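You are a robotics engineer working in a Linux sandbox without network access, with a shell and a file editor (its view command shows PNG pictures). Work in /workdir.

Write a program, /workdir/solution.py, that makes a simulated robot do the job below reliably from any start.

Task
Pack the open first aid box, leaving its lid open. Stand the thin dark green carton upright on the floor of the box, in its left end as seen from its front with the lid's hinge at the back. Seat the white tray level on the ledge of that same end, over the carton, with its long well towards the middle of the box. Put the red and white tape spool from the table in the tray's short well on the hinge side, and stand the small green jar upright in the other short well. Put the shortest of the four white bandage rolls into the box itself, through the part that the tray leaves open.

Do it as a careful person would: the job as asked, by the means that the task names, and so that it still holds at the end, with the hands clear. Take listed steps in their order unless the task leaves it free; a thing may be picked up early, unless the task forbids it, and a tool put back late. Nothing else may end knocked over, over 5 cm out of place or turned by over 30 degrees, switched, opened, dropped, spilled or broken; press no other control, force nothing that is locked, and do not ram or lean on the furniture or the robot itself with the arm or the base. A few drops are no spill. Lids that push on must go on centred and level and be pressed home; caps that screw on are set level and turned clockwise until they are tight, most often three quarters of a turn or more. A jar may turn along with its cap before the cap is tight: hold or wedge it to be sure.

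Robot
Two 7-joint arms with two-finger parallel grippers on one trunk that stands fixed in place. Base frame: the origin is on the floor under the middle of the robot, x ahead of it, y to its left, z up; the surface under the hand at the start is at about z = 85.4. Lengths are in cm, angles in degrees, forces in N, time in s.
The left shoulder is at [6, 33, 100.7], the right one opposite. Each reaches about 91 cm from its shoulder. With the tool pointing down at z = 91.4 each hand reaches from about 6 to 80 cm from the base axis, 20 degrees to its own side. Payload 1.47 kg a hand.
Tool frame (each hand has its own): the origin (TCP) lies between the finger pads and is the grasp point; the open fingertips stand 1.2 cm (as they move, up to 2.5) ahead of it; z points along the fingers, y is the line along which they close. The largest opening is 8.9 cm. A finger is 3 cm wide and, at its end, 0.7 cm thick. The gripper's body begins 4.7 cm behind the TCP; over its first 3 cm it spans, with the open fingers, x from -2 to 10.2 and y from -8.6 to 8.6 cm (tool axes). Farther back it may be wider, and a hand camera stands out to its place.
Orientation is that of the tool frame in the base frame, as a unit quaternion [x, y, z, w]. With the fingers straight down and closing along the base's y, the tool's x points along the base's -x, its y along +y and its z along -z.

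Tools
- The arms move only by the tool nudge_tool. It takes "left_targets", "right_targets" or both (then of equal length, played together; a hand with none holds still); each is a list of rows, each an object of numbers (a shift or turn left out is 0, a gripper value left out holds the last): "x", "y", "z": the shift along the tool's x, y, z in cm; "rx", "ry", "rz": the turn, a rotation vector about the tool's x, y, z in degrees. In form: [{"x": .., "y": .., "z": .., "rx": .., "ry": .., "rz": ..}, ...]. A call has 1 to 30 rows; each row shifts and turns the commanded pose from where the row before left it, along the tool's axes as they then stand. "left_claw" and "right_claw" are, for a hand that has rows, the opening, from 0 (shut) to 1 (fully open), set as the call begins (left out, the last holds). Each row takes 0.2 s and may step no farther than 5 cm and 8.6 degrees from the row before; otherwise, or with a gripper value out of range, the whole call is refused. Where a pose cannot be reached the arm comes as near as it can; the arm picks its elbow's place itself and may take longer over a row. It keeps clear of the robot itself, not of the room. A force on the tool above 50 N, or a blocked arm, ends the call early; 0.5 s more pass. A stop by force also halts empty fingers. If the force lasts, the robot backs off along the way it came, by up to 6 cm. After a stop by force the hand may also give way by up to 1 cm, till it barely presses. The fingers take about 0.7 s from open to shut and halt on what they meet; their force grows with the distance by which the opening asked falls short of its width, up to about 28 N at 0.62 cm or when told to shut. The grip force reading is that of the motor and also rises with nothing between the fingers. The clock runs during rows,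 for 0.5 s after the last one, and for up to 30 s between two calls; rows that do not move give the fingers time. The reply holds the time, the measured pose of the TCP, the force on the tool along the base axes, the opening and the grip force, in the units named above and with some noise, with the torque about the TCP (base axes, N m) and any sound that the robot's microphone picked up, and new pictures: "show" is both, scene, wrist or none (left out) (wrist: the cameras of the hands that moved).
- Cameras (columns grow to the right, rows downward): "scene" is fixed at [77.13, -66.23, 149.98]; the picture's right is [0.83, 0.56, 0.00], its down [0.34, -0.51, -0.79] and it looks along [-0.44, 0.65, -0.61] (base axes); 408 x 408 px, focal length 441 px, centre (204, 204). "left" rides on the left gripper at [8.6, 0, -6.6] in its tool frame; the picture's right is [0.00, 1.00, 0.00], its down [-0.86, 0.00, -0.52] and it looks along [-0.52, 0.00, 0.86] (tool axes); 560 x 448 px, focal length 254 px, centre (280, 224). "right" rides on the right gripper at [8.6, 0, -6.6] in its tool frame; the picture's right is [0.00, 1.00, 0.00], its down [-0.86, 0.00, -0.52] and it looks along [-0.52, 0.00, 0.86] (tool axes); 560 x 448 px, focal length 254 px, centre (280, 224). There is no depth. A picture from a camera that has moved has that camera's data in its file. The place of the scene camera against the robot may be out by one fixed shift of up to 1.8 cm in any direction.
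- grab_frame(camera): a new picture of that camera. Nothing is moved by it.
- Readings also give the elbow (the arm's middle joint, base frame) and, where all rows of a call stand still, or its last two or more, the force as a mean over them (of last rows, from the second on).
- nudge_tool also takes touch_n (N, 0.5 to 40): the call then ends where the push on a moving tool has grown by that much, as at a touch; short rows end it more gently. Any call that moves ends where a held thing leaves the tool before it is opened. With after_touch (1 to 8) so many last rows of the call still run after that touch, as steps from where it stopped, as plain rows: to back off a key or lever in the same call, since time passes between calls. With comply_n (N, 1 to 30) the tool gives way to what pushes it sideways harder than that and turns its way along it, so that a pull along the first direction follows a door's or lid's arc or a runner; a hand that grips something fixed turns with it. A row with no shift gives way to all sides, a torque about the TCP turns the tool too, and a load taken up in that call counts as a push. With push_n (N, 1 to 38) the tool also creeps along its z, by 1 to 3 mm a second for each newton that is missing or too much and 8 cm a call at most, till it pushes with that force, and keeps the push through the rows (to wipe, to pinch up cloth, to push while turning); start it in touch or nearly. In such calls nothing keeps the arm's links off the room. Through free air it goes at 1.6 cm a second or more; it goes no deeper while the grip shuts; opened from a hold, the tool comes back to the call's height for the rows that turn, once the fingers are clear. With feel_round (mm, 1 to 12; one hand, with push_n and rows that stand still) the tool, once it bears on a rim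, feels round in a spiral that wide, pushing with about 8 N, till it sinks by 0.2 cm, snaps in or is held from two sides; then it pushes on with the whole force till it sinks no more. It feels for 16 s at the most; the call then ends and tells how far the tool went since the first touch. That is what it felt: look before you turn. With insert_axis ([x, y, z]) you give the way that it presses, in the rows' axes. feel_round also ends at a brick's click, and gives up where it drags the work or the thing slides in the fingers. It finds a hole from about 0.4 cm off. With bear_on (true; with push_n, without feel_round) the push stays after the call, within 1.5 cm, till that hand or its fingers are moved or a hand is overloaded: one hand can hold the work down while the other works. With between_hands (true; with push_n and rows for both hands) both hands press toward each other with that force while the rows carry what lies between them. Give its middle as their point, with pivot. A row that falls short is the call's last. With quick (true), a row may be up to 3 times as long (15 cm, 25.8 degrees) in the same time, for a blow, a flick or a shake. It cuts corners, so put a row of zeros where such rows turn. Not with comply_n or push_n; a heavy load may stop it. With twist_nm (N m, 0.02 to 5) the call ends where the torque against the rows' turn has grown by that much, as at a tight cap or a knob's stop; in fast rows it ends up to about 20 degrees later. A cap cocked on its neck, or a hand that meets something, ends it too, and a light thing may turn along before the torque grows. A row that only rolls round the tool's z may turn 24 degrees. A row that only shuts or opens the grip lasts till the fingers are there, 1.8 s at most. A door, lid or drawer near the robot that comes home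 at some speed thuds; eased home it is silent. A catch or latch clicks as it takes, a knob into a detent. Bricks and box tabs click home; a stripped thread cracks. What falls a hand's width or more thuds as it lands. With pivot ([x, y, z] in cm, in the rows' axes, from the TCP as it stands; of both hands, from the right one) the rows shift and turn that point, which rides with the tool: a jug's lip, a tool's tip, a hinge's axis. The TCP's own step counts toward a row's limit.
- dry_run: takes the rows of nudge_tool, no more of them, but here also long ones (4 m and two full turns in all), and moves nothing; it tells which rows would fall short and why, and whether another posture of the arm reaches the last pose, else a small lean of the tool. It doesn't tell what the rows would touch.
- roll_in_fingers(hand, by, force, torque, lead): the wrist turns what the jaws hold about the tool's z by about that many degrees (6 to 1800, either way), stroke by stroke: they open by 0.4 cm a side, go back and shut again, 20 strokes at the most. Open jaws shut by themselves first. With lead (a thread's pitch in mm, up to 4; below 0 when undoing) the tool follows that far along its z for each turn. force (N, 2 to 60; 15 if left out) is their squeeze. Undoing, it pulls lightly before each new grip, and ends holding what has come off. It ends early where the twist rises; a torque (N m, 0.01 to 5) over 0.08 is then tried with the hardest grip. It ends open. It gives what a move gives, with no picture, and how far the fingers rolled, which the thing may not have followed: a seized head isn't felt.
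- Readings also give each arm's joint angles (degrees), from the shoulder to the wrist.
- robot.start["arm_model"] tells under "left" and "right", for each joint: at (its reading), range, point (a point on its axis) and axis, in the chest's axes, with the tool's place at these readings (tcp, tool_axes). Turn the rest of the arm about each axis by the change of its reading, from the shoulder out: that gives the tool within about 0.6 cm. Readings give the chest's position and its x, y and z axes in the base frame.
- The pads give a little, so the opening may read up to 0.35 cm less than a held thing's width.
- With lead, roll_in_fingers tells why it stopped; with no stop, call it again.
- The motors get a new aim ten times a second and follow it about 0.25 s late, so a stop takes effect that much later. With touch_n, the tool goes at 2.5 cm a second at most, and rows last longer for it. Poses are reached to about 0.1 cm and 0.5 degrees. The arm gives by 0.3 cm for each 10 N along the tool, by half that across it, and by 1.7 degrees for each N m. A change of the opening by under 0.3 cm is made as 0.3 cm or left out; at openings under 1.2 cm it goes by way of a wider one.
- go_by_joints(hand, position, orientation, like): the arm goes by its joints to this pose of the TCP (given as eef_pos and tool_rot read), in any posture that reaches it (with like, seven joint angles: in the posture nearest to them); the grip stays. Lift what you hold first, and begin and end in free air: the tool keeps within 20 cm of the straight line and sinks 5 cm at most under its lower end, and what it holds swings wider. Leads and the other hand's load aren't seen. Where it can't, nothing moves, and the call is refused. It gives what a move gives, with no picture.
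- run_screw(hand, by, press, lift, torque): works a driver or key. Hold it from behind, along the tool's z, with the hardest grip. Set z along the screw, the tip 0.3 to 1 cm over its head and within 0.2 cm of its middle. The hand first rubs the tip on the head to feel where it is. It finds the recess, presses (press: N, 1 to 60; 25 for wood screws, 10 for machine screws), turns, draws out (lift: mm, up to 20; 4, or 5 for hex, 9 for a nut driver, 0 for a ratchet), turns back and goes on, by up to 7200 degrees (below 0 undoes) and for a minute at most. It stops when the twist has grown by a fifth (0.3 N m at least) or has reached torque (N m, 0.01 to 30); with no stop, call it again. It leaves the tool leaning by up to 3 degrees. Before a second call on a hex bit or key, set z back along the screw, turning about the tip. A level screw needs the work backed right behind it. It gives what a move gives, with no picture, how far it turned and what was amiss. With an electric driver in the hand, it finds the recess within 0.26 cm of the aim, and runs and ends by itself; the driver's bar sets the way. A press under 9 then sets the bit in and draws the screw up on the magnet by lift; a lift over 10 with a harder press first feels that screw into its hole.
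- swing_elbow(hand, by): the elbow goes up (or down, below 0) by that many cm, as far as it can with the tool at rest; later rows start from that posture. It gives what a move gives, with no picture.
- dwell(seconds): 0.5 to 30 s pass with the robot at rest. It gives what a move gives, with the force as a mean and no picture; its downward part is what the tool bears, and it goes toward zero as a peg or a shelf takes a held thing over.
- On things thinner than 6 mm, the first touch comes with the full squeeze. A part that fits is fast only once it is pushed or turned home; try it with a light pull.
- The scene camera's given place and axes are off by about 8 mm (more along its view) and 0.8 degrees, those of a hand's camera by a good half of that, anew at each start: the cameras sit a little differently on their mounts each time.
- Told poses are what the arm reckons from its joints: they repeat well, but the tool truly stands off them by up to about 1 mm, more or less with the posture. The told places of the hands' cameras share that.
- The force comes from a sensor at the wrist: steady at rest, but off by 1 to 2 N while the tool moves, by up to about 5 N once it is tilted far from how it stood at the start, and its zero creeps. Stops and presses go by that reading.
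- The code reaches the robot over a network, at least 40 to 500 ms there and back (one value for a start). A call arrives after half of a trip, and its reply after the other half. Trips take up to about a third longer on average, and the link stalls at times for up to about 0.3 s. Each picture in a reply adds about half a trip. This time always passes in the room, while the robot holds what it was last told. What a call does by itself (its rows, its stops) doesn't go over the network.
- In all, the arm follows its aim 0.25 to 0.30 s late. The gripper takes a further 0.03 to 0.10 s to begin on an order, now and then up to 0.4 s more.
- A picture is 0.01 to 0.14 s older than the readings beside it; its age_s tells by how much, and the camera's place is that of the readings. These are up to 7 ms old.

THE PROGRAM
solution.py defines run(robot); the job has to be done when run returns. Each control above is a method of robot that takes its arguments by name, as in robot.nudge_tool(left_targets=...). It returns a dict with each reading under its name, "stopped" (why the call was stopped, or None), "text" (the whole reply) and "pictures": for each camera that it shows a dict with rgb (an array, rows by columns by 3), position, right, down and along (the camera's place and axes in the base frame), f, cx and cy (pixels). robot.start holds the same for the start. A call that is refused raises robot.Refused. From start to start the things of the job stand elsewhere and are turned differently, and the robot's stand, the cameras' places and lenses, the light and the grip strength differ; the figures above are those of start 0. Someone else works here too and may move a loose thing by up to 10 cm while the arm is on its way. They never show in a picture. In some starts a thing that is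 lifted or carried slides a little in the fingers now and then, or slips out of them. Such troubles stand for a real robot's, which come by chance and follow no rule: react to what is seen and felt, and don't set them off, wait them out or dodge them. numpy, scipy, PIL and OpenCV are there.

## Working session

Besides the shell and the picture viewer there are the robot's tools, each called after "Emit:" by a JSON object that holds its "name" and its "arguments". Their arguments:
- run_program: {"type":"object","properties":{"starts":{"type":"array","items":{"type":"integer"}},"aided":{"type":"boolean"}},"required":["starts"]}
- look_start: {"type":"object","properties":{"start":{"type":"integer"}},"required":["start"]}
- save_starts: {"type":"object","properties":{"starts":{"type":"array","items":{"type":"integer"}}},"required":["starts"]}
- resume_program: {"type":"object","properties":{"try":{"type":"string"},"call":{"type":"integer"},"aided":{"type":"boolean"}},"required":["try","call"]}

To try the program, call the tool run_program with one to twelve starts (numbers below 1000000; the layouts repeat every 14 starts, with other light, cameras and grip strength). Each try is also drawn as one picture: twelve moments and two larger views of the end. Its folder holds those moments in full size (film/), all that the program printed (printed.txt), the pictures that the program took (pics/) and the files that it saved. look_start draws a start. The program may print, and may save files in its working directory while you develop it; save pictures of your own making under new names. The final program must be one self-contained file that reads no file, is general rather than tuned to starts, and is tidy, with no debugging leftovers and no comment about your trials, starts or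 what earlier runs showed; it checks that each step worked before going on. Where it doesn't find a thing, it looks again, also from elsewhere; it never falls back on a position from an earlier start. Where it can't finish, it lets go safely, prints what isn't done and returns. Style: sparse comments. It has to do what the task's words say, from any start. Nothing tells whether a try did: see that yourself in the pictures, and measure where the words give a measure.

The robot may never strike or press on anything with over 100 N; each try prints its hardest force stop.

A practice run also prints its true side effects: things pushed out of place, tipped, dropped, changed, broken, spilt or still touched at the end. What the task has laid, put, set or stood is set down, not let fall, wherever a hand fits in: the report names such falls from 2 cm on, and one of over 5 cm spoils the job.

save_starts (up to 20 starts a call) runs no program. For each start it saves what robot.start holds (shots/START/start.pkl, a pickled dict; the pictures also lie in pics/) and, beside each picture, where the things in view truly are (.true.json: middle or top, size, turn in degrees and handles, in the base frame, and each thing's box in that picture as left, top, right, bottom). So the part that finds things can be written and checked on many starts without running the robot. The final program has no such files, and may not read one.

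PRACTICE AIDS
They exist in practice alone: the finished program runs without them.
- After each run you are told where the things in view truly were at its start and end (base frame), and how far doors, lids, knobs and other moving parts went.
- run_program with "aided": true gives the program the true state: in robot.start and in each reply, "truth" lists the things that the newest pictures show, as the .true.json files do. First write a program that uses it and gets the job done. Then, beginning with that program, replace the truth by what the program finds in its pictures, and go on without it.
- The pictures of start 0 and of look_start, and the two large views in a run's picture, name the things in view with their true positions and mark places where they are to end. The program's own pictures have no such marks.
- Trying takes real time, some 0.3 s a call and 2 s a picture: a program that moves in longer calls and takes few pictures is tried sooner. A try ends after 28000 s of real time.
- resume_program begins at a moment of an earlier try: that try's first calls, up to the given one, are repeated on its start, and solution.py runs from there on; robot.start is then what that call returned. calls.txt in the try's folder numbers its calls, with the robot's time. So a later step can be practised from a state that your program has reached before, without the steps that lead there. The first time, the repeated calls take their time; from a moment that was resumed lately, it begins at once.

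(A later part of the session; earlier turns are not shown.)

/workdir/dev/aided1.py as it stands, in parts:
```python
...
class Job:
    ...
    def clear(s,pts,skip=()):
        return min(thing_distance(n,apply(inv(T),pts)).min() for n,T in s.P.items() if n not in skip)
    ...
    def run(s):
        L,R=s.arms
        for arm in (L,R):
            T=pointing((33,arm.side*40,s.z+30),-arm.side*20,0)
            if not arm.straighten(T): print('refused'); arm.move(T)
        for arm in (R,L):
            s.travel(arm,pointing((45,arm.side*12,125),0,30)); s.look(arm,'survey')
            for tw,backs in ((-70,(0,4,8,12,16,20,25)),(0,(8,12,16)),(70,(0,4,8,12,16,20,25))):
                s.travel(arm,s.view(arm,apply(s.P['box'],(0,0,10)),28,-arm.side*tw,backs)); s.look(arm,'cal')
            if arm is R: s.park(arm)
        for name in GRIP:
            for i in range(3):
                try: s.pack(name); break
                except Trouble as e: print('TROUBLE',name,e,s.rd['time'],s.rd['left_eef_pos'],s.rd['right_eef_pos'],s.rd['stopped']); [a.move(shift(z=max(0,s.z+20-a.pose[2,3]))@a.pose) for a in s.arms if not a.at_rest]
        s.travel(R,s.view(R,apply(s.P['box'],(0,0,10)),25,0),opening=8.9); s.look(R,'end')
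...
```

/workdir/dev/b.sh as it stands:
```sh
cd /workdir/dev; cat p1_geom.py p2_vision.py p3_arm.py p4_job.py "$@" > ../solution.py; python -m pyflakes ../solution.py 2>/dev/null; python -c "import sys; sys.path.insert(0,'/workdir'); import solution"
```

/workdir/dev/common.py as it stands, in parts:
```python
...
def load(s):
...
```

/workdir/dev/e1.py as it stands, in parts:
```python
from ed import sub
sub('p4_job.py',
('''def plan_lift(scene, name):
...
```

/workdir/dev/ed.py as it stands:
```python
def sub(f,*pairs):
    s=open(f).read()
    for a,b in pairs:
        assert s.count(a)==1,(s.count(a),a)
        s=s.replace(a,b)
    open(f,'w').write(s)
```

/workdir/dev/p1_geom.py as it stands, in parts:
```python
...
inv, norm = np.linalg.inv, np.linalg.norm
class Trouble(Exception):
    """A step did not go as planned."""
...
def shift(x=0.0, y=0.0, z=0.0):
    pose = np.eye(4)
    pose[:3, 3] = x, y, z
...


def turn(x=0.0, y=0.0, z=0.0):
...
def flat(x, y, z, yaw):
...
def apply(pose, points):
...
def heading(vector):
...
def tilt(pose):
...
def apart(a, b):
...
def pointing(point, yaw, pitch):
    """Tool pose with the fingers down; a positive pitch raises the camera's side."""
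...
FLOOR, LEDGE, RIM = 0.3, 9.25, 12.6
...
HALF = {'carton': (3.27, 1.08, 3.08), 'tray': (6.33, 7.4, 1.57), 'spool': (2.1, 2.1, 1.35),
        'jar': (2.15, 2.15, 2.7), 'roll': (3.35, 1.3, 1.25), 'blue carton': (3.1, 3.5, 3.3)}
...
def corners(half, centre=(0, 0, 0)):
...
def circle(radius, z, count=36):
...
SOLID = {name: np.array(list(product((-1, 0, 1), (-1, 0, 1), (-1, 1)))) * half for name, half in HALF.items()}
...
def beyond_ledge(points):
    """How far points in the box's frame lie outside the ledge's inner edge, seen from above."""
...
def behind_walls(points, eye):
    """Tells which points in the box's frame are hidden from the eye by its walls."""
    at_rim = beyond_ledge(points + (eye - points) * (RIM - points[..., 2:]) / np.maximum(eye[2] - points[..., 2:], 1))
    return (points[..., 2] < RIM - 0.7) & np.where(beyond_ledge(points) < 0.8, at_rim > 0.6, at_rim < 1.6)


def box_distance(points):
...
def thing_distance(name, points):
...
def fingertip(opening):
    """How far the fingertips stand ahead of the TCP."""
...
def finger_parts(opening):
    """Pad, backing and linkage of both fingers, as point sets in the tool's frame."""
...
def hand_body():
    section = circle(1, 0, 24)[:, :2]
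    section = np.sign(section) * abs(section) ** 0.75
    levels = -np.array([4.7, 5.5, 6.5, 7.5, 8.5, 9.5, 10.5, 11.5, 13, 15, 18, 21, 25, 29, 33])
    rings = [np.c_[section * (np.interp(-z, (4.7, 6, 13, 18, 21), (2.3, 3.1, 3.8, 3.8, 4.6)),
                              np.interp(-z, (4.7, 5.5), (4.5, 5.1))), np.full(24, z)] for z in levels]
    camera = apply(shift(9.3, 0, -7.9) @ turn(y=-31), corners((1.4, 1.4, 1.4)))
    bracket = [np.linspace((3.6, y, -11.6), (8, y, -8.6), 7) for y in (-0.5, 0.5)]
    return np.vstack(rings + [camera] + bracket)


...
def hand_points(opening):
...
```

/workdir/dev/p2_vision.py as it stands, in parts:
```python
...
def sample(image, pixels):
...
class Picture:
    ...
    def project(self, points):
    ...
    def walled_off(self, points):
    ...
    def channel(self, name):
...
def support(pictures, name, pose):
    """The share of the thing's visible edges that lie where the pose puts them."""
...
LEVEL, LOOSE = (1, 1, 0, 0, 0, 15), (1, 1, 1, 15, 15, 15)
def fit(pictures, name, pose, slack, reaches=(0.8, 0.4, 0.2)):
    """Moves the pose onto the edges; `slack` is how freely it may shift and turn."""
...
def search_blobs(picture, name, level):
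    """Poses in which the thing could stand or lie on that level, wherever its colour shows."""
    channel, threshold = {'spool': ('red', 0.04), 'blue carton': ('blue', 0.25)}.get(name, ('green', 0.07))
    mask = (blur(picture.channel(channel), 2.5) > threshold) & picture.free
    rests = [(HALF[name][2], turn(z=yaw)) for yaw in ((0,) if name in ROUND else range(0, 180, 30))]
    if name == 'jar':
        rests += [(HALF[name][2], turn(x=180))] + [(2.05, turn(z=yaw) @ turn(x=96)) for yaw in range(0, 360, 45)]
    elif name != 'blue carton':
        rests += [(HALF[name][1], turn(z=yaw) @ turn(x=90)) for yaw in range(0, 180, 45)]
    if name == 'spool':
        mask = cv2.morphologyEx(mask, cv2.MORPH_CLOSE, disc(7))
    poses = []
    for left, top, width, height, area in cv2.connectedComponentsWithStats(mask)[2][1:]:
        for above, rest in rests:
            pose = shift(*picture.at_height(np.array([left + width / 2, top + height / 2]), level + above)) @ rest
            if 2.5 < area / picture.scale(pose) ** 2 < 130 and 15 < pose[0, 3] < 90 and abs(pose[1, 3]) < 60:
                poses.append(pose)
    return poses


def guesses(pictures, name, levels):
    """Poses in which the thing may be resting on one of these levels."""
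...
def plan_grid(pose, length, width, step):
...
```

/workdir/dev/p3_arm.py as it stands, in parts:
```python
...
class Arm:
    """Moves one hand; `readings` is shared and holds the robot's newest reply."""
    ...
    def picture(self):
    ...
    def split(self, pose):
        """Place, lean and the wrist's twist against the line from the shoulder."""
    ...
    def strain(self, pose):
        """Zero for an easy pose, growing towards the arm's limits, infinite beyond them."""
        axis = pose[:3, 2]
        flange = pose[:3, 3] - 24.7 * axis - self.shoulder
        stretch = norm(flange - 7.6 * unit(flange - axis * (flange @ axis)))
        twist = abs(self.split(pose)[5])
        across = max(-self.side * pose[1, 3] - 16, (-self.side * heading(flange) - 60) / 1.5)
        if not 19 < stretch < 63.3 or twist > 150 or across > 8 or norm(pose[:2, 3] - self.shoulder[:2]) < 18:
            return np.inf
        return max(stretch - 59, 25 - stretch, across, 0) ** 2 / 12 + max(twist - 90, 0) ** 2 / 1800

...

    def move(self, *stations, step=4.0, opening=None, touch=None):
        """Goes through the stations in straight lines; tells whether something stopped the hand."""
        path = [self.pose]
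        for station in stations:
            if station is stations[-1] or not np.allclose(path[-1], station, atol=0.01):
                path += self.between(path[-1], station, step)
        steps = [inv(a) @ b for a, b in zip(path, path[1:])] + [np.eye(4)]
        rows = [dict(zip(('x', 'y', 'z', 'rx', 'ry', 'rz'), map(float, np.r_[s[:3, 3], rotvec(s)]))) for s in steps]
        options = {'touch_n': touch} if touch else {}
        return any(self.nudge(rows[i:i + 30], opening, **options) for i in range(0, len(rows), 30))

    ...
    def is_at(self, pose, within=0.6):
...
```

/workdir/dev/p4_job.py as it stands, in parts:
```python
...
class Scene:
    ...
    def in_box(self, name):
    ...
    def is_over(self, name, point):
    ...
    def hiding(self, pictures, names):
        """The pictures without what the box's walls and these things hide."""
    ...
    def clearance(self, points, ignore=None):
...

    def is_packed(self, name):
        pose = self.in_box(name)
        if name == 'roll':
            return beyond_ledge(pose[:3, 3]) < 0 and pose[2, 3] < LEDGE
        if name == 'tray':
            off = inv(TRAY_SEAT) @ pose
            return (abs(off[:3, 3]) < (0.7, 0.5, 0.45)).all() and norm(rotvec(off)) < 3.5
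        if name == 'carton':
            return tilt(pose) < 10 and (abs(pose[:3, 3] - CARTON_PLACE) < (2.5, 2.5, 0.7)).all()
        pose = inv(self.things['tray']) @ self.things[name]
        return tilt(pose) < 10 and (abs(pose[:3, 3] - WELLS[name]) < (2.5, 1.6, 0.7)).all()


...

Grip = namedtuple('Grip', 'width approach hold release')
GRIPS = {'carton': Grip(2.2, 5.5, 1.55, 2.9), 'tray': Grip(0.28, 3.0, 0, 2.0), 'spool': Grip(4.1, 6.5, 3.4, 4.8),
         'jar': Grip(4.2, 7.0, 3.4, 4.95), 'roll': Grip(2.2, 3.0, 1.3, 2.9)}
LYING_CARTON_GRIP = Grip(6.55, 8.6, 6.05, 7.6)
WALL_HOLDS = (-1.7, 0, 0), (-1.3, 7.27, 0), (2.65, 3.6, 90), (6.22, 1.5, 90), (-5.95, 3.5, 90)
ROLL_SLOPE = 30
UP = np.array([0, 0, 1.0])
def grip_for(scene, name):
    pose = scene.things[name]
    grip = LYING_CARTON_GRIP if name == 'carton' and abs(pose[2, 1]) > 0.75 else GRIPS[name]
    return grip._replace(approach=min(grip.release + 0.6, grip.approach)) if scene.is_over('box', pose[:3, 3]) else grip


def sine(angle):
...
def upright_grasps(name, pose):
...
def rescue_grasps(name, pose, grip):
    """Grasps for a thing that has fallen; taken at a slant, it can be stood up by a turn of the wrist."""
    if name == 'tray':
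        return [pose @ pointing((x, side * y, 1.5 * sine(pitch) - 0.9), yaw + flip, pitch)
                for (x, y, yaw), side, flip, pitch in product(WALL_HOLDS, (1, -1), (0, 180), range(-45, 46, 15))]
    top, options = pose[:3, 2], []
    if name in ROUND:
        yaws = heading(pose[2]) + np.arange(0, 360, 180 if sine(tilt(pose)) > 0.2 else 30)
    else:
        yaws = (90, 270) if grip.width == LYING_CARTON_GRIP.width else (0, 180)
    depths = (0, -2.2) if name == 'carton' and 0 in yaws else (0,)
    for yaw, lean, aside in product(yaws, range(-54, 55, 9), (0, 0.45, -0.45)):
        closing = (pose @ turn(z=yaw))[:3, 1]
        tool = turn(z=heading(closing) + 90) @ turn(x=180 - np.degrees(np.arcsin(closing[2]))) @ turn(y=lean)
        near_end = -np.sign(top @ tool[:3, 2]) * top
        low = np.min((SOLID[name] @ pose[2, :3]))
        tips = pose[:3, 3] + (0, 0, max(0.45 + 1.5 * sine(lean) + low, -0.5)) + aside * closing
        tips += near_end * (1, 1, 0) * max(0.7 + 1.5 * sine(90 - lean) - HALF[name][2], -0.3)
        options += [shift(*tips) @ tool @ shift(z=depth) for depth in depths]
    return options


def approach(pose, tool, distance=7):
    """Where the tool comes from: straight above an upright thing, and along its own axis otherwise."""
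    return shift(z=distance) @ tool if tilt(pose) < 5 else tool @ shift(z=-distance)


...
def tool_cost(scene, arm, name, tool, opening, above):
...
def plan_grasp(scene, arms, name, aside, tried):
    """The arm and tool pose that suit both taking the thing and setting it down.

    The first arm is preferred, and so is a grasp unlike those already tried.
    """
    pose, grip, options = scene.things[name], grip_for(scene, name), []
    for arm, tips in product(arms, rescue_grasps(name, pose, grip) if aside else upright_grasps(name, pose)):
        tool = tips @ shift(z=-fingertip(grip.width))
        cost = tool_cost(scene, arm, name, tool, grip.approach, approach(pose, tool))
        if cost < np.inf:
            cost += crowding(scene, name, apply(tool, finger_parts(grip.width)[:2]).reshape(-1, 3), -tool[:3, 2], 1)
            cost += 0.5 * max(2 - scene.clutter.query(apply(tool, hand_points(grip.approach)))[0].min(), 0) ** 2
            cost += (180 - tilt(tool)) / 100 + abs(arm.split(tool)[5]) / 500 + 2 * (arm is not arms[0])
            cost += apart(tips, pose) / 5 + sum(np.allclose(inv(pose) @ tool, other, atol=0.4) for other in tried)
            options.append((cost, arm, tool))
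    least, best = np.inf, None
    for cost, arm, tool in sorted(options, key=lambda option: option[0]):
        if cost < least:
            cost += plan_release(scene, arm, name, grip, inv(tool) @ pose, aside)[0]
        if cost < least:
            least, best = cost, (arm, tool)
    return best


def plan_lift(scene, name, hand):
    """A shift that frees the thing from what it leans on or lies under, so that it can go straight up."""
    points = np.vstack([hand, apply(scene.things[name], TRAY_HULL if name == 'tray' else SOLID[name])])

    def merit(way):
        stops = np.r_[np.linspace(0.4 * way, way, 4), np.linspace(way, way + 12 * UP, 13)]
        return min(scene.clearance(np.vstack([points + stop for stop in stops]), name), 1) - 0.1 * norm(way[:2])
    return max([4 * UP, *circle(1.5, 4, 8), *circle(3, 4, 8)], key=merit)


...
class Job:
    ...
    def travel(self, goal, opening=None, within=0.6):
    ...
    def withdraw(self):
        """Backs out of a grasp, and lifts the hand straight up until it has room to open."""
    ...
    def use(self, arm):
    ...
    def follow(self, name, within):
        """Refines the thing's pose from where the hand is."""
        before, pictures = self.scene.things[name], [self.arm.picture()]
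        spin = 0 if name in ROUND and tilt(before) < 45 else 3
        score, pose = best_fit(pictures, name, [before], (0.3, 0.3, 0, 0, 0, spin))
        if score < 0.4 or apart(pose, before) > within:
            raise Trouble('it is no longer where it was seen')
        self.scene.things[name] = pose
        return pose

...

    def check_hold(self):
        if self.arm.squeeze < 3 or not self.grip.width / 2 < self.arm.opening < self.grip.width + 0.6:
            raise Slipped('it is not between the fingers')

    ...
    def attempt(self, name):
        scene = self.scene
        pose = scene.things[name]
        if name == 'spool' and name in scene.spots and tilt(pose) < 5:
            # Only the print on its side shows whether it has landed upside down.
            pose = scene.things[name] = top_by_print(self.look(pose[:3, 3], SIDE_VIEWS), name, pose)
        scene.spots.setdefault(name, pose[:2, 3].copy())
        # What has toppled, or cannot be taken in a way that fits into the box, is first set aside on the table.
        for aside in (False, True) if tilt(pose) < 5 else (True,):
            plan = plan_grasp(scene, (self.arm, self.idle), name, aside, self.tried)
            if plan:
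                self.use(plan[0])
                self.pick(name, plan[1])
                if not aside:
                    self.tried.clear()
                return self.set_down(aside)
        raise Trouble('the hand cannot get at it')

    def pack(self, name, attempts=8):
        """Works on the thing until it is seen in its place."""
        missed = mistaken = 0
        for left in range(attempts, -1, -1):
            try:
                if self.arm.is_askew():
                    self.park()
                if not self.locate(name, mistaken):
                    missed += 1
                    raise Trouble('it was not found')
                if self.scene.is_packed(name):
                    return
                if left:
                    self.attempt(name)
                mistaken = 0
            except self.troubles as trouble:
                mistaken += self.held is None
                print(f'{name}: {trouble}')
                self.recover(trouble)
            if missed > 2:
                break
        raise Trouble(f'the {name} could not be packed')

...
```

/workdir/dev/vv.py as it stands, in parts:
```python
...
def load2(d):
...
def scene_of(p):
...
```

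View /workdir/dev/v/a.png

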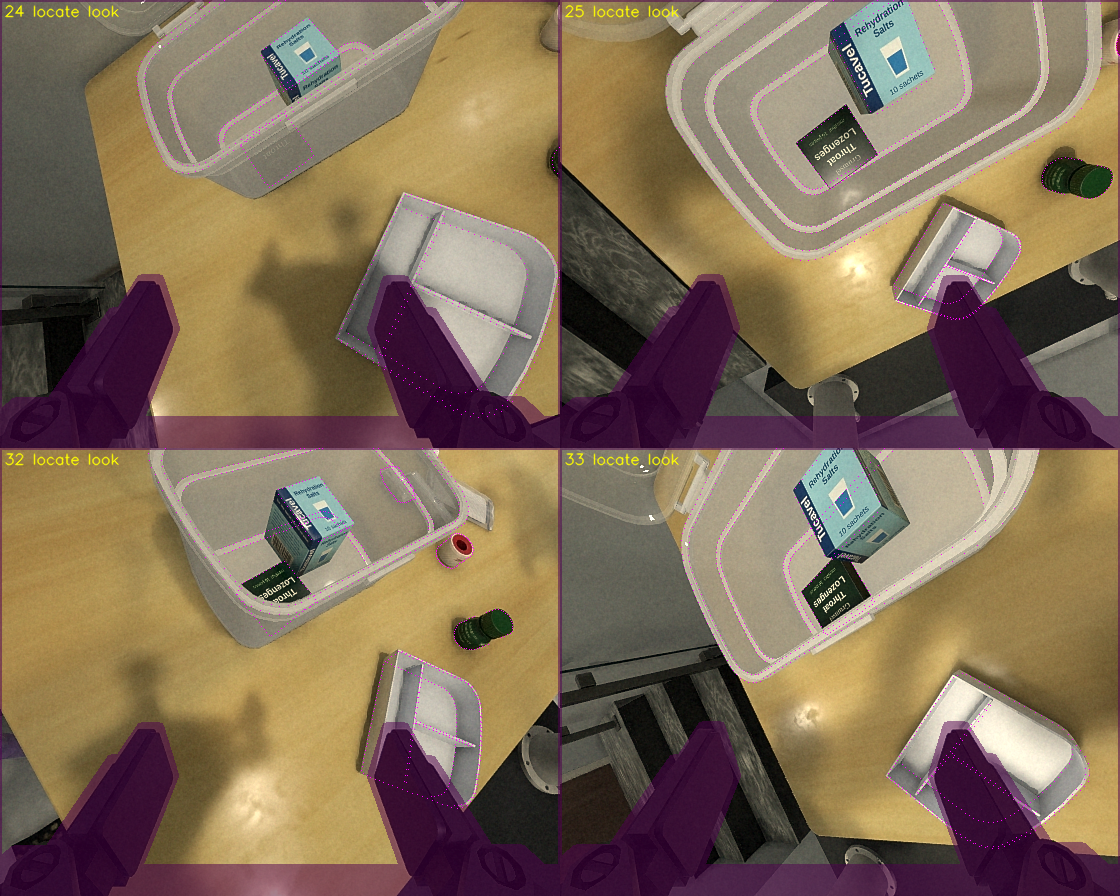

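```bash
cd /workdir/dev; cat > t32.py <<'E'
from vv import *
R=np.random.default_rng(int(sys.argv[1]))
blue=shift(2.25,2.38,3.6)
def room(p,side,show=False):
    x,y,yaw,lean,along,h,roll=p
    w=6.55; op=w+.7
    C=flat(x,y,1.38,yaw); S=apply(C@turn(x=90),SOLID['carton'])
    r0=min(box_distance(S).min(),thing_distance('blue carton',apply(inv(blue),S)).min())
    T=C@turn(z=180*side)@turn(z=90)@shift(along,0)@turn(x=180+roll)@turn(y=lean)@shift(z=-fingertip(w))
    T=shift(z=h-apply(T,finger_parts(w)[:2])[...,2].min())@T
    P=apply(T,hand_points(op)); way=-T[:3,2] if sys.argv[2]=='ax' else UP
    Q=np.vstack([P+d*way for d in range(0,10)])
    a,b=box_distance(Q),thing_distance('blue carton',apply(inv(blue),Q))
    if show: print('   ',r0,a.min(),hand_points(op)[a.argmin()%len(P)],b.min(),hand_points(op)[b.argmin()%len(P)],'cam',apply(T,(9.3,0,-7.9)))
    return min(r0+.3,a.min(),b.min())
lo=np.array([-7,-3,-50,-40,-2.2,.7,-float(sys.argv[3])]); hi=np.array([-3,3,50,40,2.2,1.1,float(sys.argv[3])])
for side in (0,1):
  for rep in range(2):
    X=[R.uniform(lo,hi) for _ in range(300)]; x=max(X,key=lambda p:room(p,side)); r=room(x,side)
    for s in np.geomspace(.25,.01,1200):
        y=np.clip(x+s*(hi-lo)*R.normal(size=7),lo,hi); q=room(y,side)
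        if q>r: x,r=y,q
    print('room %.2f'%r,side,x,flush=True); room(x,side,True)
E
(python3 t32.py 0 ax 0 > o1.txt & python3 t32.py 1 up 0 > o2.txt; wait; python3 t32.py 1 ax 12 > o3.txt); cat o1.txt; echo; cat o2.txt; echo; cat o3.txt
cat > t33.py <<'E'
from vv import *
import glob
for d in sorted(glob.glob('/workdir/runs/01[18]_*')):
    ps=load2(d); s=scene_of(ps[9]); V=ps[:8]
    for p in V[:4]: p.camera=V[3].camera
    last={p.hand:p.camera for p in ps[8:]}
    for p in V:
        if p.hand in last: p.camera=last[p.hand]; p.channels.clear()
    V=[p for p in V if p.hand in last]
    V=s.hiding(V,[]); G=[g for g in guesses(V,'blue carton',[s.table+FLOOR])]
    T=s.things['box']@shift(2.25,2.38,3.6); T=fit(V,'blue carton',T,LEVEL)
    print(d[-8:],'blue carton' in s.things,'blue carton' in ps[-1].things,len(V),len(G),round(support(V,'blue carton',T),2),[round(float(np.median(sample(p.channel('tint'),p.project(plan_grid(T@shift(z=3.3),2.8,3.2,.3))))),2) for p in V])
E
python3 t33.py
```

```text
room 0.21 0 [-6.56  1.34 46.89 15.44  0.88  0.76  0.  ]
    0.5587904308383506 0.20551203723430117 [ 0.8   7.33 -5.08] 0.22234058159834413 [-0.8   6.53 -3.72] cam [-11.83   6.27  13.14]
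room 0.16 0 [ -3.37  -3.   -27.93   8.14   2.2    0.77   0.  ]
    -0.1371572727213629 0.16972304020449022 [-0.8   8.14 -6.43] 0.3450454312090634 [1.5  3.62 1.78] cam [ 1.32  5.84 12.06]
room 0.44 1 [ -6.25  -1.46 -43.73   7.83  -0.14   1.07   0.  ]
    0.44166014569858425 0.44313495230285227 [ 0.8   8.14 -6.43] 1.3920945637405162 [-1.77 -3.47 -4.7 ] cam [-11.59  -7.04  12.31]
room 0.27 1 [-4.07 -1.56  3.99  4.81  2.19  1.1   0.  ]
    0.17217836492321226 0.2703067588877257 [-0.8   8.14 -6.43] 0.29975115196584845 [-1.5  -5.42 -2.52] cam [ -3.33 -12.17  11.83]

room 0.07 0 [ -5.06  -1.4  -32.54   4.82   0.37   0.91   0.  ]
    -0.2063798267291621 0.06937468587440504 [ 9.78 -1.4  -5.98] 0.685146913396908 [1.5  3.62 1.78] cam [-0.32  6.03 11.65]
room 0.27 0 [ -5.52  -0.35 -49.57   6.76   0.88   1.1    0.  ]
    0.2070364533160105 0.2651968001713676 [11.22 -1.4  -8.38] 0.703827256763054 [1.5  3.62 1.78] cam [ 1.3   5.46 12.16]
room 0.39 1 [ -5.79  -1.59 -40.68  10.96   0.37   0.92   0.  ]
    0.3274117245203729 0.3933517534184494 [ 0.8   8.14 -6.43] 1.0695458937228517 [-1.77 -3.47 -4.7 ] cam [-10.76  -7.38  12.65]
room 0.39 1 [ -3.88  -3.   -42.56   9.94  -1.84   0.96   0.  ]
    0.09033008926887132 0.3906561759360891 [ 9.78 -1.4  -5.98] 0.48598917163398214 [-2.3  0.  -4.7] cam [-7.68 -7.14 12.54]

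room -0.02 0 [ -5.03   1.31 -41.99  -4.14  -2.05   0.81  10.8 ]
    -0.31223259453867724 -0.016443898105643895 [ 9.78 -1.4  -5.98] 0.9454105100674994 [ 1.77  3.47 -4.7 ] cam [ 1.56  6.06 10.67]
room -0.11 0 [-5.91 -2.38 34.44 -2.24  0.18  0.97 -1.63]
    -0.3849838304977784 -0.10665702095568902 [ 0.8  -6.53 -3.72] 0.0514476620662383 [-1.5   5.42 -2.52] cam [-11.71   5.59  10.63]
room 0.90 1 [ -5.23  -2.19  -7.07   6.12   1.38   1.07 -11.88]
    0.7413912460525924 0.8973890314029305 [ 1.5  -4.33  1.78] 0.9053903028320174 [-1.5  -3.62 -1.02] cam [ -4.2  -11.96  12.61]
room 0.87 1 [ -5.11  -1.18  -8.38   4.83   2.19   0.96 -11.35]
    0.5773445271380124 0.8692769794818725 [ 2.83 -3.03 -6.5 ] 0.8717974100671007 [-2.06 -2.68 -4.7 ] cam [ -4.6  -12.    12.26]
_start29 True True 8 48 0.75 [0.22, 0.23, 0.22, 0.22, 0.16, 0.18, 0.17, 0.15]
_start31 True True 8 48 0.68 [0.2, 0.19, 0.2, 0.2, 0.21, 0.19, 0.2, 0.21]
_start32 True True 4 24 0.71 [0.21, 0.2, 0.21, 0.18]
_start33 True True 8 48 0.73 [0.24, 0.22, 0.23, 0.24, 0.22, 0.22, 0.22, 0.22]
_start34 True True 8 48 0.84 [0.21, 0.22, 0.21, 0.22, 0.21, 0.19, 0.21, 0.2]
_start35 True True 8 48 0.7 [0.22, 0.23, 0.21, 0.2, 0.19, 0.23, 0.21, 0.19]
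_start36 True True 4 24 0.81 [0.21, 0.2, 0.21, 0.19]
_start37 True True 8 48 0.81 [0.22, 0.21, 0.22, 0.22, 0.22, 0.22, 0.22, 0.21]
_start38 True True 8 48 0.79 [0.23, 0.23, 0.23, 0.23, 0.21, 0.21, 0.22, 0.21]
_start39 True True 8 48 0.74 [0.24, 0.23, 0.23, 0.24, 0.23, 0.21, 0.22, 0.23]
_start40 True True 8 54 0.78 [0.23, 0.23, 0.23, 0.23, 0.23, 0.23, 0.24, 0.23]
_start41 True True 8 48 0.8 [0.23, 0.21, 0.23, 0.22, 0.19, 0.2, 0.2, 0.19]
_start60 True True 4 24 0.63 [0.22, 0.22, 0.22, 0.22]
_start61 True True 8 48 0.8 [0.21, 0.21, 0.21, 0.21, 0.21, 0.21, 0.21, 0.2]
_start62 True True 4 24 0.78 [0.23, 0.2, 0.22, 0.22]
_start63 True True 8 48 0.68 [0.22, 0.21, 0.22, 0.22, 0.22, 0.23, 0.23, 0.22]
_start64 False True 4 24 0.67 [0.24, 0.21, 0.23, 0.24]
_start65 True True 8 48 0.76 [0.2, 0.21, 0.2, 0.2, 0.2, 0.21, 0.21, 0.19]
_start66 True True 8 48 0.75 [0.23, 0.22, 0.22, 0.23, 0.24, 0.21, 0.23, 0.23]
_start67 True True 8 48 0.69 [0.24, 0.23, 0.24, 0.24, 0.24, 0.22, 0.23, 0.23]
_start68 True True 8 48 0.78 [0.21, 0.21, 0.21, 0.21, 0.21, 0.23, 0.22, 0.2]
_start69 True True 8 48 0.59 [0.19, 0.21, 0.19, 0.2, 0.19, 0.22, 0.21, 0.19]
_start70 True True 4 24 0.78 [0.2, 0.21, 0.22, 0.2]
_start71 True True 8 48 0.62 [0.22, 0.21, 0.22, 0.23, 0.23, 0.22, 0.22, 0.23]
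```

```bash
cd /workdir/dev; cat > e2.py <<'E'
from ed import sub
sub('p1_geom.py',("corners((1.4, 1.4, 1.4)))","list(product(np.linspace(-1.4, 1.4, 4), repeat=3)))"))
sub('p2_vision.py',("""    elif name != 'blue carton':
        rests +=""","""    elif name == 'blue carton':
        rests += [(above + 2.5, shift(z=-2.5) @ rest) for above, rest in rests]
    else:
        rests +="""))
sub('t32.py',("    return min(r0+.3,a.min(),b.min())","    g=2.46-apply(T,finger_parts(w)[:2])[...,2].min(1).max()\n    return min(r0+.3,a.min(),b.min(),3*(g-1.05))"),("-2.2,.7,","-2.2,.5,"),("-2.2,.5","-2,.5"),("2.2,1.1","2,1.2"),("range(2):","range(3):"))
E
python3 e2.py;(python3 t32.py 0 ax 0 > o1.txt & python3 t32.py 1 ax 10 > o3.txt; wait); cat o1.txt; echo; cat o3.txt
```

```text
room 0.07 0 [ -4.05  -3.   -24.75   8.14   1.4    0.92   0.  ]
    -0.22404461241598905 0.06891941284729247 [-0.8   8.14 -6.43] 0.8044514636214632 [1.5  3.62 1.78] cam [-0.2   5.36 12.21]
room 0.04 0 [ -3.45  -2.45 -24.3   10.99   1.39   0.73   0.  ]
    -0.21398379645165488 0.0411303849063413 [10.74 -1.4  -7.58] 0.2406993319005064 [1.5  3.62 1.78] cam [ 0.11  5.43 12.47]
room -0.21 0 [-6.67  1.1  -5.27 13.   -1.86  0.5   0.  ]
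    1.496359139353827 -0.20708337135998964 [ 1.5  -5.42 -2.52] 0.5455864349490693 [ 1.5   5.42 -2.52] cam [-6.21  6.06 12.54]
room 0.37 1 [-3.89 -2.73  5.32  4.68  1.41  1.2   0.  ]
    0.07350281473537956 0.3702986875411547 [-0.8   8.14 -6.43] 0.5765025688280785 [-1.5  -5.42 -2.52] cam [ -2.98 -12.56  11.91]
room 0.13 1 [ -4.6   -1.24 -50.    19.06   0.97   0.79   0.  ]
    0.6449054863838155 0.13451574831640012 [-0.8   8.14 -6.43] 0.1397445132546352 [-2.06 -2.68 -4.7 ] cam [-9.61 -5.44 13.64]
room -0.05 1 [-6.09 -2.65  7.58 -8.39 -1.45  1.18  0.  ]
    0.25077103831438907 -0.052947395157925625 [-0.8   6.53 -3.72] 0.15841765914287054 [-1.5  -5.42 -2.52] cam [ -4.87 -11.77   9.79]

room -0.02 0 [-6.89  0.15 45.53 22.04  1.27  0.69  5.41]
    0.37587563825546566 -0.009819162110047464 [-0.8  -8.14 -6.43] -0.018062016961104543 [-0.8   6.53 -3.72] cam [-10.47   5.33  14.2 ]
room -0.06 0 [-6.33 -0.38  7.95 11.48 -0.62  0.98 -0.39]
    1.6686072140617179 -0.06158464111056855 [ 0.8  -7.33 -5.08] 0.13173490570326196 [ 1.5   5.42 -2.52] cam [-7.31  6.08 12.82]
room -0.00 0 [-4.16 -1.52  6.12  2.79 -1.99  0.81  4.66]
    0.3842111788625213 -0.0011469303160379085 [11.22  1.4  -8.38] 0.433643243708401 [1.5  4.33 1.78] cam [-4.05  5.35 11.47]
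room 0.54 1 [-4.46 -2.97 -1.4   1.64  0.41  0.61 -4.8 ]
    0.2627492555555164 0.5429795216818157 [ 3.07 -1.85 -6.5 ] 0.5438396817364 [-1.77 -3.47 -4.7 ] cam [ -3.85 -12.4   11.07]
room 0.56 1 [-4.22 -2.77  2.88  6.96  1.43  0.83 -3.03]
    0.2589322274052721 0.5625164086906871 [ 0.8   8.14 -6.43] 0.592489370106335 [-1.5  -5.42 -2.52] cam [ -3.17 -12.2   12.12]
room 0.54 1 [-4.18 -2.24  3.19  5.37  1.85  0.89 -2.67]
    0.23901108563824147 0.5615875524151246 [ 0.8   8.14 -6.43] 0.6473267070927573 [-1.5  -5.42 -2.52] cam [ -3.12 -12.38  11.89]
```

```bash
cd /workdir/dev; python3 - <<'E'
import pickle,glob
s=pickle.load(open(sorted(glob.glob('/workdir/shots/*/start.pkl'))[0],'rb'))
print(s['arm_model']['left']['range'], s['arm_model']['right']['range'])
E
cat drop.py mode.py; cat ../runs/014_start48/printed.txt; cut -c1-150 ../runs/014_start48/dbg.txt | grep -n -A4 "STOP" | tail -12; awk 'NR>=60 && NR<=100' ../runs/014_start48/calls.txt | tr '\n' ';'
```

```text
[[-175.0, 175.0], [-116.0, 118.0], [-175.0, 175.0], [-3.0, 181.0], [-175.0, 175.0], [-95.0, 178.0], [-175.0, 175.0]] [[-175.0, 175.0], [-116.0, 118.0], [-175.0, 175.0], [-3.0, 181.0], [-175.0, 175.0], [-95.0, 178.0], [-175.0, 175.0]]


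_travel=Job.travel; _pack=Job.pack
def _prelude(job):
    global _R,_DROPS
    _R=np.random.default_rng(int(job.arm.robot.start['pictures']['scene']['rgb'].sum()))
    _DROPS={n:list(_R.permutation(m))[:1] for n,m in _MODES.items()}
def _t(self,goal,opening=None,within=.6):
    n,arm=self.held,self.arm
    if not n or not _DROPS.get(n): return _travel(self,goal,opening,within)
    mode=_DROPS[n][0]; over=self.scene.is_over('box',(goal@self.in_hand)[:3,3])
    if mode!='topple' and not over: return _travel(self,goal,opening,within)
    _DROPS[n].pop(0); P=arm.pose
    if mode=='topple':
        c=(P@self.in_hand)[:3,3]; best=None
        for k in range(200):
            s=_R.choice([-1,1]); ax=P[:3,0]*(1,1,0) if n=='carton' else P[:3,1]
            T=shift(*c+(_R.uniform(-2,2),_R.uniform(-2,2),3.5))@turn(z=_R.uniform(-50,50))@turn(*unit(ax)*s*{'carton':32,'jar':58,'spool':_R.choice([48,72]),'roll':5}[n])@shift(*-c)@P
            pts=apply(T,hand_points(6))
            if arm.strain(T)<1 and self.scene.clearance(pts,n)>2 and pts[:,2].min()>self.scene.table+1 and tilt(T)>115: best=T; break
        if best is None: return _travel(self,goal,opening,within)
        arm.move(shift(z=7)@P,shift(z=4)@best,best,step=2)
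    else:
        st=plan_route(self.scene,arm,goal,np.vstack([hand_points(arm.opening),apply(self.in_hand,SOLID[n])]),n)
        if mode=='hover': T=shift(*_R.uniform(-1.5,1.5,2))@goal
        else:
            path=arm.between(st[-3],st[-2],.5); d=_R.uniform(*_RANGE[n]); T=min(path,key=lambda q:abs(apart(q,st[-2])-d))
        arm.move(*st[:-2],T,step=2.2)
    print('DROP',n,mode,np.round((inv(self.scene.things['box'])@arm.pose@self.in_hand)[:3,3],1))
    arm.grip(arm.opening+1.0)
    raise Slipped('dropped for the test')
Job.travel=_t
def _p(self,name):
    if name not in _MODES and name not in _NEED: return
    try: _pack(self,name)
    except Trouble as t:
        print('FAILED',t)
        if name=='tray': raise
Job.pack=_p
_RANGE=dict(carton=(0,16),tray=(1,15),spool=(0,16),jar=(0,12),roll=(0,12))
_MODES=dict(carton=['topple'],spool=['topple'],jar=['topple']); _NEED=['tray']
DROP carton topple [-14.8 -23.7   6.5]
carton: dropped for the test
carton: it slipped out of the fingers
carton: the hand cannot get at it
carton: the hand cannot get at it
carton: the hand cannot get at it
carton: the hand cannot get at it
carton: the hand cannot get at it
carton: the hand cannot get at it
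FAILED the carton could not be packed
DROP spool topple [26.  -7.9  4.8]
spool: dropped for the test
DROP jar route [ -7.8 -12.2  17.5]
jar: dropped for the test
jar: it was not found
jar: it was not found
jar: it was not found
FAILED the jar could not be packed
jar: it was not found
jar: it was not found
jar: it was not found
FAILED the jar could not be packed
The box is packed.
time 730.3
--
48:   STOP stopped in row 9 (right hand): the force spool [37.89, 3.47, 87.86] yaw 80.5 tilt 125.9 [-0.6, 0.2, 0.3] [-0.5, 0.1, 0.7] [-0.08, -0.04, -0.09
49-   let go spool [37.89, 3.47, 87.86] yaw 80.5 tilt 125.9
50-[337s p77 cpu0.7] sight ('spool', 2, '[38.13, 4.88, 85.75] yaw -2.1 tilt 0.0')
51-[341s p78 cpu0.0] follow ('spool', '[38.11, 4.86, 85.75] yaw -2.1 tilt 0.0')
52-[344s p79 cpu0.0] follow ('spool', '[38.13, 4.89, 85.75] yaw -2.1 tilt 0.0')
--
57:   STOP stopped in row 11 (right hand): the forc spool [62.32, 9.66, 97.11] yaw 0.1 tilt 150.3 [-0.5, 0.5, -0.4] [-0.3, 0.0, 0.6] [-0.02, -0.03, 0.0]
58-   let go spool [62.32, 9.66, 97.11] yaw 0.1 tilt 150.3
59-[366s p82 cpu1.2] sight ('spool', 2, '[63.6, 9.6, 95.16] yaw -2.1 tilt 0.0')
60-[380s p84 cpu1.2] sight ('jar', 2, '[39.9, -16.28, 87.1] yaw 1.1 tilt 0.0')
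61-[386s p85 cpu0.0] follow ('jar', '[39.9, -16.24, 87.1] yaw 1.1 tilt 0.0')
60 118.5 s nudge_tool;61 118.6 s grab_frame;62 120.3 s nudge_tool;63 120.5 s grab_frame;64 123.6 s nudge_tool;65 123.7 s grab_frame;66 126.8 s nudge_tool;67 126.9 s grab_frame;68 130.1 s nudge_tool;69 130.2 s grab_frame;70 133.2 s nudge_tool;71 133.3 s grab_frame;72 136.7 s nudge_tool;73 136.8 s grab_frame;74 138.5 s nudge_tool;75 138.6 s grab_frame;76 141.6 s nudge_tool;77 141.7 s grab_frame;78 144.9 s nudge_tool;79 145.0 s grab_frame;80 148.2 s nudge_tool;81 148.3 s grab_frame;82 150.1 s nudge_tool;83 150.2 s grab_frame;84 153.4 s nudge_tool;85 153.5 s grab_frame;86 156.7 s nudge_tool;87 156.8 s grab_frame;88 160.0 s nudge_tool;89 160.1 s grab_frame;90 163.0 s nudge_tool;91 163.1 s grab_frame;92 166.5 s nudge_tool;93 166.6 s grab_frame;94 168.3 s nudge_tool;95 168.5 s grab_frame;96 171.6 s nudge_tool;97 171.7 s grab_frame;98 174.9 s nudge_tool;99 175.0 s grab_frame;100 178.2 s nudge_tool;
```

```bash
cd /workdir/dev; cat > e3.py <<'E'
from ed import sub
sub('p1_geom.py',
("""    at_rim = beyond_ledge(points + (eye - points) * (RIM - points[..., 2:]) / np.maximum(eye[2] - points[..., 2:], 1))
""","""    share = (min(RIM, eye[2]) - points[..., 2:]) / np.maximum(eye[2] - points[..., 2:], 1)
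    at_rim = beyond_ledge(points + share * (eye - points))
"""))
sub('p3_arm.py',
("twist > 150","twist > 158"),
("""    def move(self, *stations, step=4.0, opening=None, touch=None):""","""    def move(self, *stations, step=4.0, opening=None, **options):"""),
("""        options = {'touch_n': touch} if touch else {}
""",""))
s=open('p4_job.py').read().replace('touch=','touch_n='); open('p4_job.py','w').write(s)
sub('p4_job.py',
("""Grip = namedtuple('Grip', 'width approach hold release')
GRIPS = {'carton': Grip(2.2, 5.5, 1.55, 2.9), 'tray': Grip(0.28, 3.0, 0, 2.0), 'spool': Grip(4.1, 6.5, 3.4, 4.8),
         'jar': Grip(4.2, 7.0, 3.4, 4.95), 'roll': Grip(2.2, 3.0, 1.3, 2.9)}
LYING_CARTON_GRIP = Grip(6.55, 8.6, 6.05, 7.6)
""","""Grip = namedtuple('Grip', 'width approach narrow_approach hold release')
GRIPS = {'carton': Grip(2.2, 5.5, 3.5, 1.55, 2.9), 'flat carton': Grip(6.5, 8.6, 7.25, 5.95, 7.6),
         'tray': Grip(0.28, 3.0, 2.6, 0, 2.0), 'spool': Grip(4.1, 6.5, 5.4, 3.4, 4.8),
         'jar': Grip(4.2, 7.0, 5.5, 3.4, 4.95), 'roll': Grip(2.2, 3.0, 3.0, 1.3, 2.9)}
ROOMIEST_PLACE = -4.25, -2.6, FLOOR + HALF['carton'][1]
"""),
("""    pose = scene.things[name]
    grip = LYING_CARTON_GRIP if name == 'carton' and abs(pose[2, 1]) > 0.75 else GRIPS[name]
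    return grip._replace(approach=min(grip.release + 0.6, grip.approach)) if scene.is_over('box', pose[:3, 3]) else grip
""","""    pose = scene.things[name]
    grip = GRIPS['flat carton' if name == 'carton' and abs(pose[2, 1]) > 0.75 else name]
    return grip._replace(approach=grip.narrow_approach) if scene.is_over('box', pose[:3, 3]) else grip
"""),
("grip.width == LYING_CARTON_GRIP.width","grip.width > GRIPS['carton'].width"),
("""def approach(pose, tool, distance=7):""","""def floor_grasps(pose):
    \"\"\"Grasps for the carton when it lies flat in the box, where the open hand barely fits.\"\"\"
    return [flat(*pose[:3, 3], heading(pose[:3, 0]) + yaw) @ pointing((x, 0, -0.35), skew, pitch) @ turn(x=roll)
            for yaw, x, skew, pitch, roll in product((90, -90), (0.5, 1.2, 1.9), (0, 4, -4), (2, 6), (0, 3, -3))]


def approach(pose, tool, distance=7):"""),
("""    for arm, tips in product(arms, rescue_grasps(name, pose, grip) if aside else upright_grasps(name, pose)):
""","""    grasps = rescue_grasps(name, pose, grip) if aside else upright_grasps(name, pose)
    for arm, tips in product(arms, floor_grasps(pose) if scene.is_flat_in_box(name) else grasps):
"""),
("""    def is_packed(self, name):""","""    def is_flat_in_box(self, name):
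        pose = self.in_box(name)
        return name == 'carton' and beyond_ledge(pose[:3, 3]) < 0 and abs(pose[2, 1]) > 0.97 and pose[2, 3] < 2.5

    def is_packed(self, name):"""),
("""def plan_lift(scene, name, hand):""","""def plan_slide(scene, arms, change):
    \"\"\"The arm and tool pose for moving the flat carton by this change, with the fingertips on top of it.\"\"\"
    least, best, opening = np.inf, None, GRIPS['carton'].width
    top = scene.things['carton'][:3, 3] + HALF['carton'][1] * UP
    for arm, offset, yaw in product(arms, [0 * UP, *circle(1.3, 0, 8)], range(0, 360, 15)):
        tool = pointing(top + offset + fingertip(opening) * UP, yaw, 0)
        cost = norm(offset) / 5
        for pose in (tool, change @ tool):
            cost += tool_cost(scene, arm, 'carton', pose, opening, shift(z=7) @ pose) if cost < least else 0
        if cost < least and abs(arm.split(tool)[5] - arm.split(change @ tool)[5]) < 90:
            least, best = cost, (arm, tool)
    return best


def plan_lift(scene, name, hand):"""),
("[4 * UP, *circle(1.5, 4, 8), *circle(3, 4, 8)]","[4 * UP, *circle(0.6, 4, 8), *circle(1.5, 4, 8), *circle(3, 4, 8)]"),
("""        \"\"\"Refines the thing's pose from where the hand is.\"\"\"
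        before, pictures = self.scene.things[name], [self.arm.picture()]
""","""        \"\"\"Refines the thing's pose from where the hand is, unless the box hides it.\"\"\"
        before, pictures = self.scene.things[name], self.scene.hiding([self.arm.picture()], ())
        if pictures[0].walled_off(before[:3, 3]):
            return before
"""),
("""    def check_hold(self):""","""    def slide_carton(self):
        \"\"\"Slides the flat carton to where the open hand fits round it; tells whether it was moved.\"\"\"
        scene = self.scene
        pose, place = scene.things['carton'], apply(scene.things['box'], ROOMIEST_PLACE)
        skew = (heading(scene.in_box('carton')[:3, 0]) + 45) % 90 - 45
        change = shift(*place[:2]) @ turn(z=-skew) @ shift(*-pose[:2, 3])
        is_there = apart(change @ pose, pose) < 0.6 and abs(skew) < 7
        plan = None if is_there else plan_slide(scene, (self.arm, self.idle), change)
        if plan:
            arm, tool = plan
            self.use(arm)
            self.travel(shift(z=7) @ tool, GRIPS['carton'].width)
            arm.move(shift(z=0.8) @ tool, step=1, touch_n=4)
            arm.move(shift(z=-0.5) @ tool, step=0.1, touch_n=2.5)
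            if not arm.is_at(tool, 0.9):
                raise Trouble('the fingers met something on the way down')
            arm.move(change @ arm.pose, step=0.4, push_n=3)
            scene.things['carton'] = change @ pose
            self.withdraw()
        return bool(plan)

    def check_hold(self):"""),
("""        scene.spots.setdefault(name, pose[:2, 3].copy())
""","""        scene.spots.setdefault(name, pose[:2, 3].copy())
        if scene.is_flat_in_box(name):
            if self.slide_carton():
                return
            # It is nearly square, so either pair of edges will do for lifting it out.
            pose = scene.things[name] = pose @ turn(y=90 * (abs(scene.in_box(name)[0, 0]) < 0.7))
"""),
("attempts=8","attempts=10"))
E
python3 e3.py; cat > t34.py <<'E'
from vv import *
import glob
class Rb: pass
def arms():
    st=pickle.load(open(sorted(glob.glob('/workdir/shots/*/start.pkl'))[0],'rb')); r=Rb(); r.start=st
    return Arm(r,'left',dict(st)),Arm(r,'right',dict(st))
A=arms(); R=np.random.default_rng(int(sys.argv[1]))
def rm(s,T,op): return round(float(s.clearance(np.vstack([apply(T,hand_points(op))-d*T[:3,2] for d in range(8)]),'carton')),2)
if __name__=='__main__':
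  for d in sys.argv[2:]:
    ps=load2('018_start'+d); s=scene_of(ps[9]); B=s.things['box']
    s.things['blue carton']=B@shift(2.25,2.38,3.6)
    for k in range(3):
        s.things['carton']=B@flat(*np.add(ROOMIEST_PLACE,(R.uniform(-.5,.2),R.uniform(-.2,.5),0)),R.uniform(-6,6)+180*R.integers(2))@turn(x=90*R.choice([-1,1]))
        t=time.time(); p=plan_grasp(s,A,'carton',True,[]); t=time.time()-t
        print(d,'grasp',s.in_box('carton')[:2,3],round(heading(s.in_box('carton')[:3,0])),p and (p[0].name,round(p[0].split(p[1])[5]),rm(s,p[1],7.25)),round(t,1))
    n=0
    while n<4:
        C=flat(R.uniform(-8.5,-3.5),R.uniform(-3.2,3.2),1.38,R.uniform(-45,45))@turn(x=90); S=apply(C,SOLID['carton']); s.things['carton']=B@C
        if beyond_ledge(S).max()>0 or s.clearance(apply(B,S),'carton')<0: continue
        n+=1; pose=B@C; skew=(heading(C[:3,0])+45)%90-45; ch=shift(*apply(B,ROOMIEST_PLACE)[:2])@turn(z=-skew)@shift(*-pose[:2,3])
        t=time.time(); p=plan_slide(s,A,ch); t=time.time()-t
        print(d,'slide',C[:2,3],round(skew),p and (p[0].name,round(heading((inv(B)@p[1])[:3,0])),(inv(B)@p[1])[:2,3]-C[:2,3],rm(s,p[1],2.2),rm(s,ch@p[1],2.2)),round(t,1))
E
python3 t34.py 0 60 61 > o1.txt & python3 t34.py 1 63 68 > o2.txt; wait; cat o1.txt o2.txt
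```

```text
60 grasp [-4.3  -2.61] -6 None 0.4
60 grasp [-4.18 -2.16] -179 None 0.4
60 grasp [-4.37 -2.15] -176 None 0.4
60 slide [-7.62  2.32] 4 ('left', -52, array([ 1.29, -0.15]), 0.27, -0.18) 0.3
60 slide [-7.   -0.49] -42 ('left', -7, array([1.02, 0.81]), 0.3, 0.29) 0.7
60 slide [-5.42 -0.74] 45 ('left', -22, array([-0.,  0.]), 0.29, 0.51) 0.7
60 slide [-4.89  0.16] -17 ('left', 23, array([1.02, 0.81]), 0.26, 0.29) 0.7
61 grasp [-4.41 -2.18] -175 None 0.4
61 grasp [-4.35 -2.57] -179 None 0.4
61 grasp [-4.48 -2.18] 177 None 0.3
61 slide [-6.82 -2.24] -4 ('left', 48, array([0., 0.]), 0.29, 0.29) 0.6
61 slide [-4.52 -1.72] -40 ('left', 3, array([-0.07,  1.3 ]), 0.29, 0.29) 0.7
61 slide [-6.48 -1.93] -37 ('left', 3, array([-0.07,  1.3 ]), 0.29, 0.29) 0.7
61 slide [-5.6  -1.29] 15 ('left', -12, array([-0.07,  1.3 ]), 0.49, -0.06) 0.7
63 grasp [-4.39 -2.13] 176 None 0.3
63 grasp [-4.53 -2.5 ] 4 None 0.4
63 grasp [-4.37 -2.78] -177 None 0.4
63 slide [-6.85  1.85] -18 ('right', -114, array([0.82, 1.01]), -0.06, -0.11) 0.7
63 slide [-6.23 -2.34] -9 ('right', -114, array([ 0., -0.]), 0.29, 0.82) 0.7
63 slide [-7.48 -1.52] 23 ('right', 156, array([-0.14,  1.29]), 0.4, -0.1) 0.7
63 slide [-7.1  -0.09] 43 ('left', -24, array([ 0., -0.]), 0.63, 0.56) 0.7
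68 grasp [-4.08 -2.29] -180 None 0.4
68 grasp [-4.64 -2.12] 0 None 0.3
68 grasp [-4.31 -2.26] -179 None 0.4
68 slide [-5.54 -1.54] 31 ('right', 126, array([ 1.01, -0.82]), 0.08, 0.25) 0.7
68 slide [-5.95  0.07] 23 ('left', -39, array([ 0., -0.]), -0.13, 0.18) 0.6
68 slide [-4.56 -1.97] 27 ('right', 126, array([ 1.01, -0.82]), 0.23, 0.19) 0.7
68 slide [-4.03 -0.49] 8 ('right', -99, array([-0.82, -1.01]), 0.26, 0.22) 0.6
```

```bash
cd /workdir/dev; cat > e4.py <<'E'
from ed import sub
sub('p4_job.py',
("""    for arm, offset, yaw in product(arms, [0 * UP, *circle(1.3, 0, 8)], range(0, 360, 15)):
        tool = pointing(top + offset + fingertip(opening) * UP, yaw, 0)
        cost = norm(offset) / 5
""","""    for arm, offset, yaw, pitch in product(arms, [0 * UP, *circle(1.3, 0, 8)], range(0, 360, 15), (0, 10, 20)):
        tool = pointing(top + offset + 1.5 * sine(pitch) * UP, yaw, pitch) @ shift(z=-fingertip(opening))
        cost = norm(offset) / 5 + pitch / 20
"""))
sub('t34.py',("B=s.things['box']\n","B=s.things['box']; s.spots['carton']=s.things['carton'][:2,3].copy()\n"),("(inv(B)@p[1])[:2,3]-C[:2,3],","(inv(B)@p[1])[:2,3]-C[:2,3],round(tilt(p[1])),"))
E
python3 e4.py; python3 t34.py 0 60 61 > o1.txt & python3 t34.py 1 63 68 > o2.txt; wait; cat o1.txt o2.txt
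```

```text
60 grasp [-4.3  -2.61] -6 ('left', -152, 0.55) 3.1
60 grasp [-4.18 -2.16] -179 ('left', -149, 0.61) 2.7
60 grasp [-4.37 -2.15] -176 ('left', -147, 0.49) 2.6
60 slide [-7.62  2.32] 4 ('left', -52, array([ 1.29, -0.15]), 180, 0.27, -0.18) 1.6
60 slide [-7.   -0.49] -42 ('left', 23, array([0.62, 0.63]), 170, 0.56, 0.58) 2.0
60 slide [-5.42 -0.74] 45 ('left', -22, array([0.89, 0.01]), 170, 0.61, 0.82) 2.2
60 slide [-4.89  0.16] -17 ('left', -67, array([ 0.47, -0.24]), 160, 0.74, 0.71) 2.4
61 grasp [-4.41 -2.18] -175 ('left', -150, 0.45) 2.3
61 grasp [-4.35 -2.57] -179 ('left', -150, 0.38) 2.9
61 grasp [-4.48 -2.18] 177 ('right', 138, 0.5) 2.0
61 slide [-6.82 -2.24] -4 ('right', -147, array([-0.26,  1.33]), 160, 1.07, 0.93) 1.7
61 slide [-4.52 -1.72] -40 ('left', 48, array([-0.36,  0.97]), 170, 0.7, 0.48) 1.7
61 slide [-6.48 -1.93] -37 ('right', -162, array([-0.16,  1.13]), 160, 0.68, 0.82) 1.9
61 slide [-5.6  -1.29] 15 ('left', -12, array([-1.39,  0.95]), 170, 0.55, 0.42) 1.9
63 grasp [-4.39 -2.13] 176 ('right', 130, 0.46) 2.1
63 grasp [-4.53 -2.5 ] 4 ('left', -147, 0.25) 1.9
63 grasp [-4.37 -2.78] -177 ('left', -152, 0.48) 2.4
63 slide [-6.85  1.85] -18 ('right', -129, array([ 0.41, -0.95]), 170, 0.17, 0.69) 2.1
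63 slide [-6.23 -2.34] -9 ('right', -144, array([-0.32,  1.32]), 160, 1.21, 0.84) 2.0
63 slide [-7.48 -1.52] 23 ('right', -114, array([1.64, 0.92]), 160, 0.95, 0.54) 2.2
63 slide [-7.1  -0.09] 43 ('right', 156, array([-0.62,  0.64]), 170, 0.74, 0.59) 2.0
68 grasp [-4.08 -2.29] -180 ('left', -152, 0.58) 3.4
68 grasp [-4.64 -2.12] 0 ('right', 140, 0.21) 1.4
68 grasp [-4.31 -2.26] -179 ('right', 142, 0.53) 2.2
68 slide [-5.54 -1.54] 31 ('right', 141, array([-0.67,  0.55]), 170, 0.14, 0.58) 1.9
68 slide [-5.95  0.07] 23 ('right', 141, array([-0.67,  0.55]), 170, 0.49, 0.38) 1.7
68 slide [-4.56 -1.97] 27 ('left', 111, array([-0.85,  0.42]), 170, 0.44, 0.56) 1.7
68 slide [-4.03 -0.49] 8 ('right', 111, array([-0.85,  0.42]), 170, 0.15, 0.51) 1.8
```

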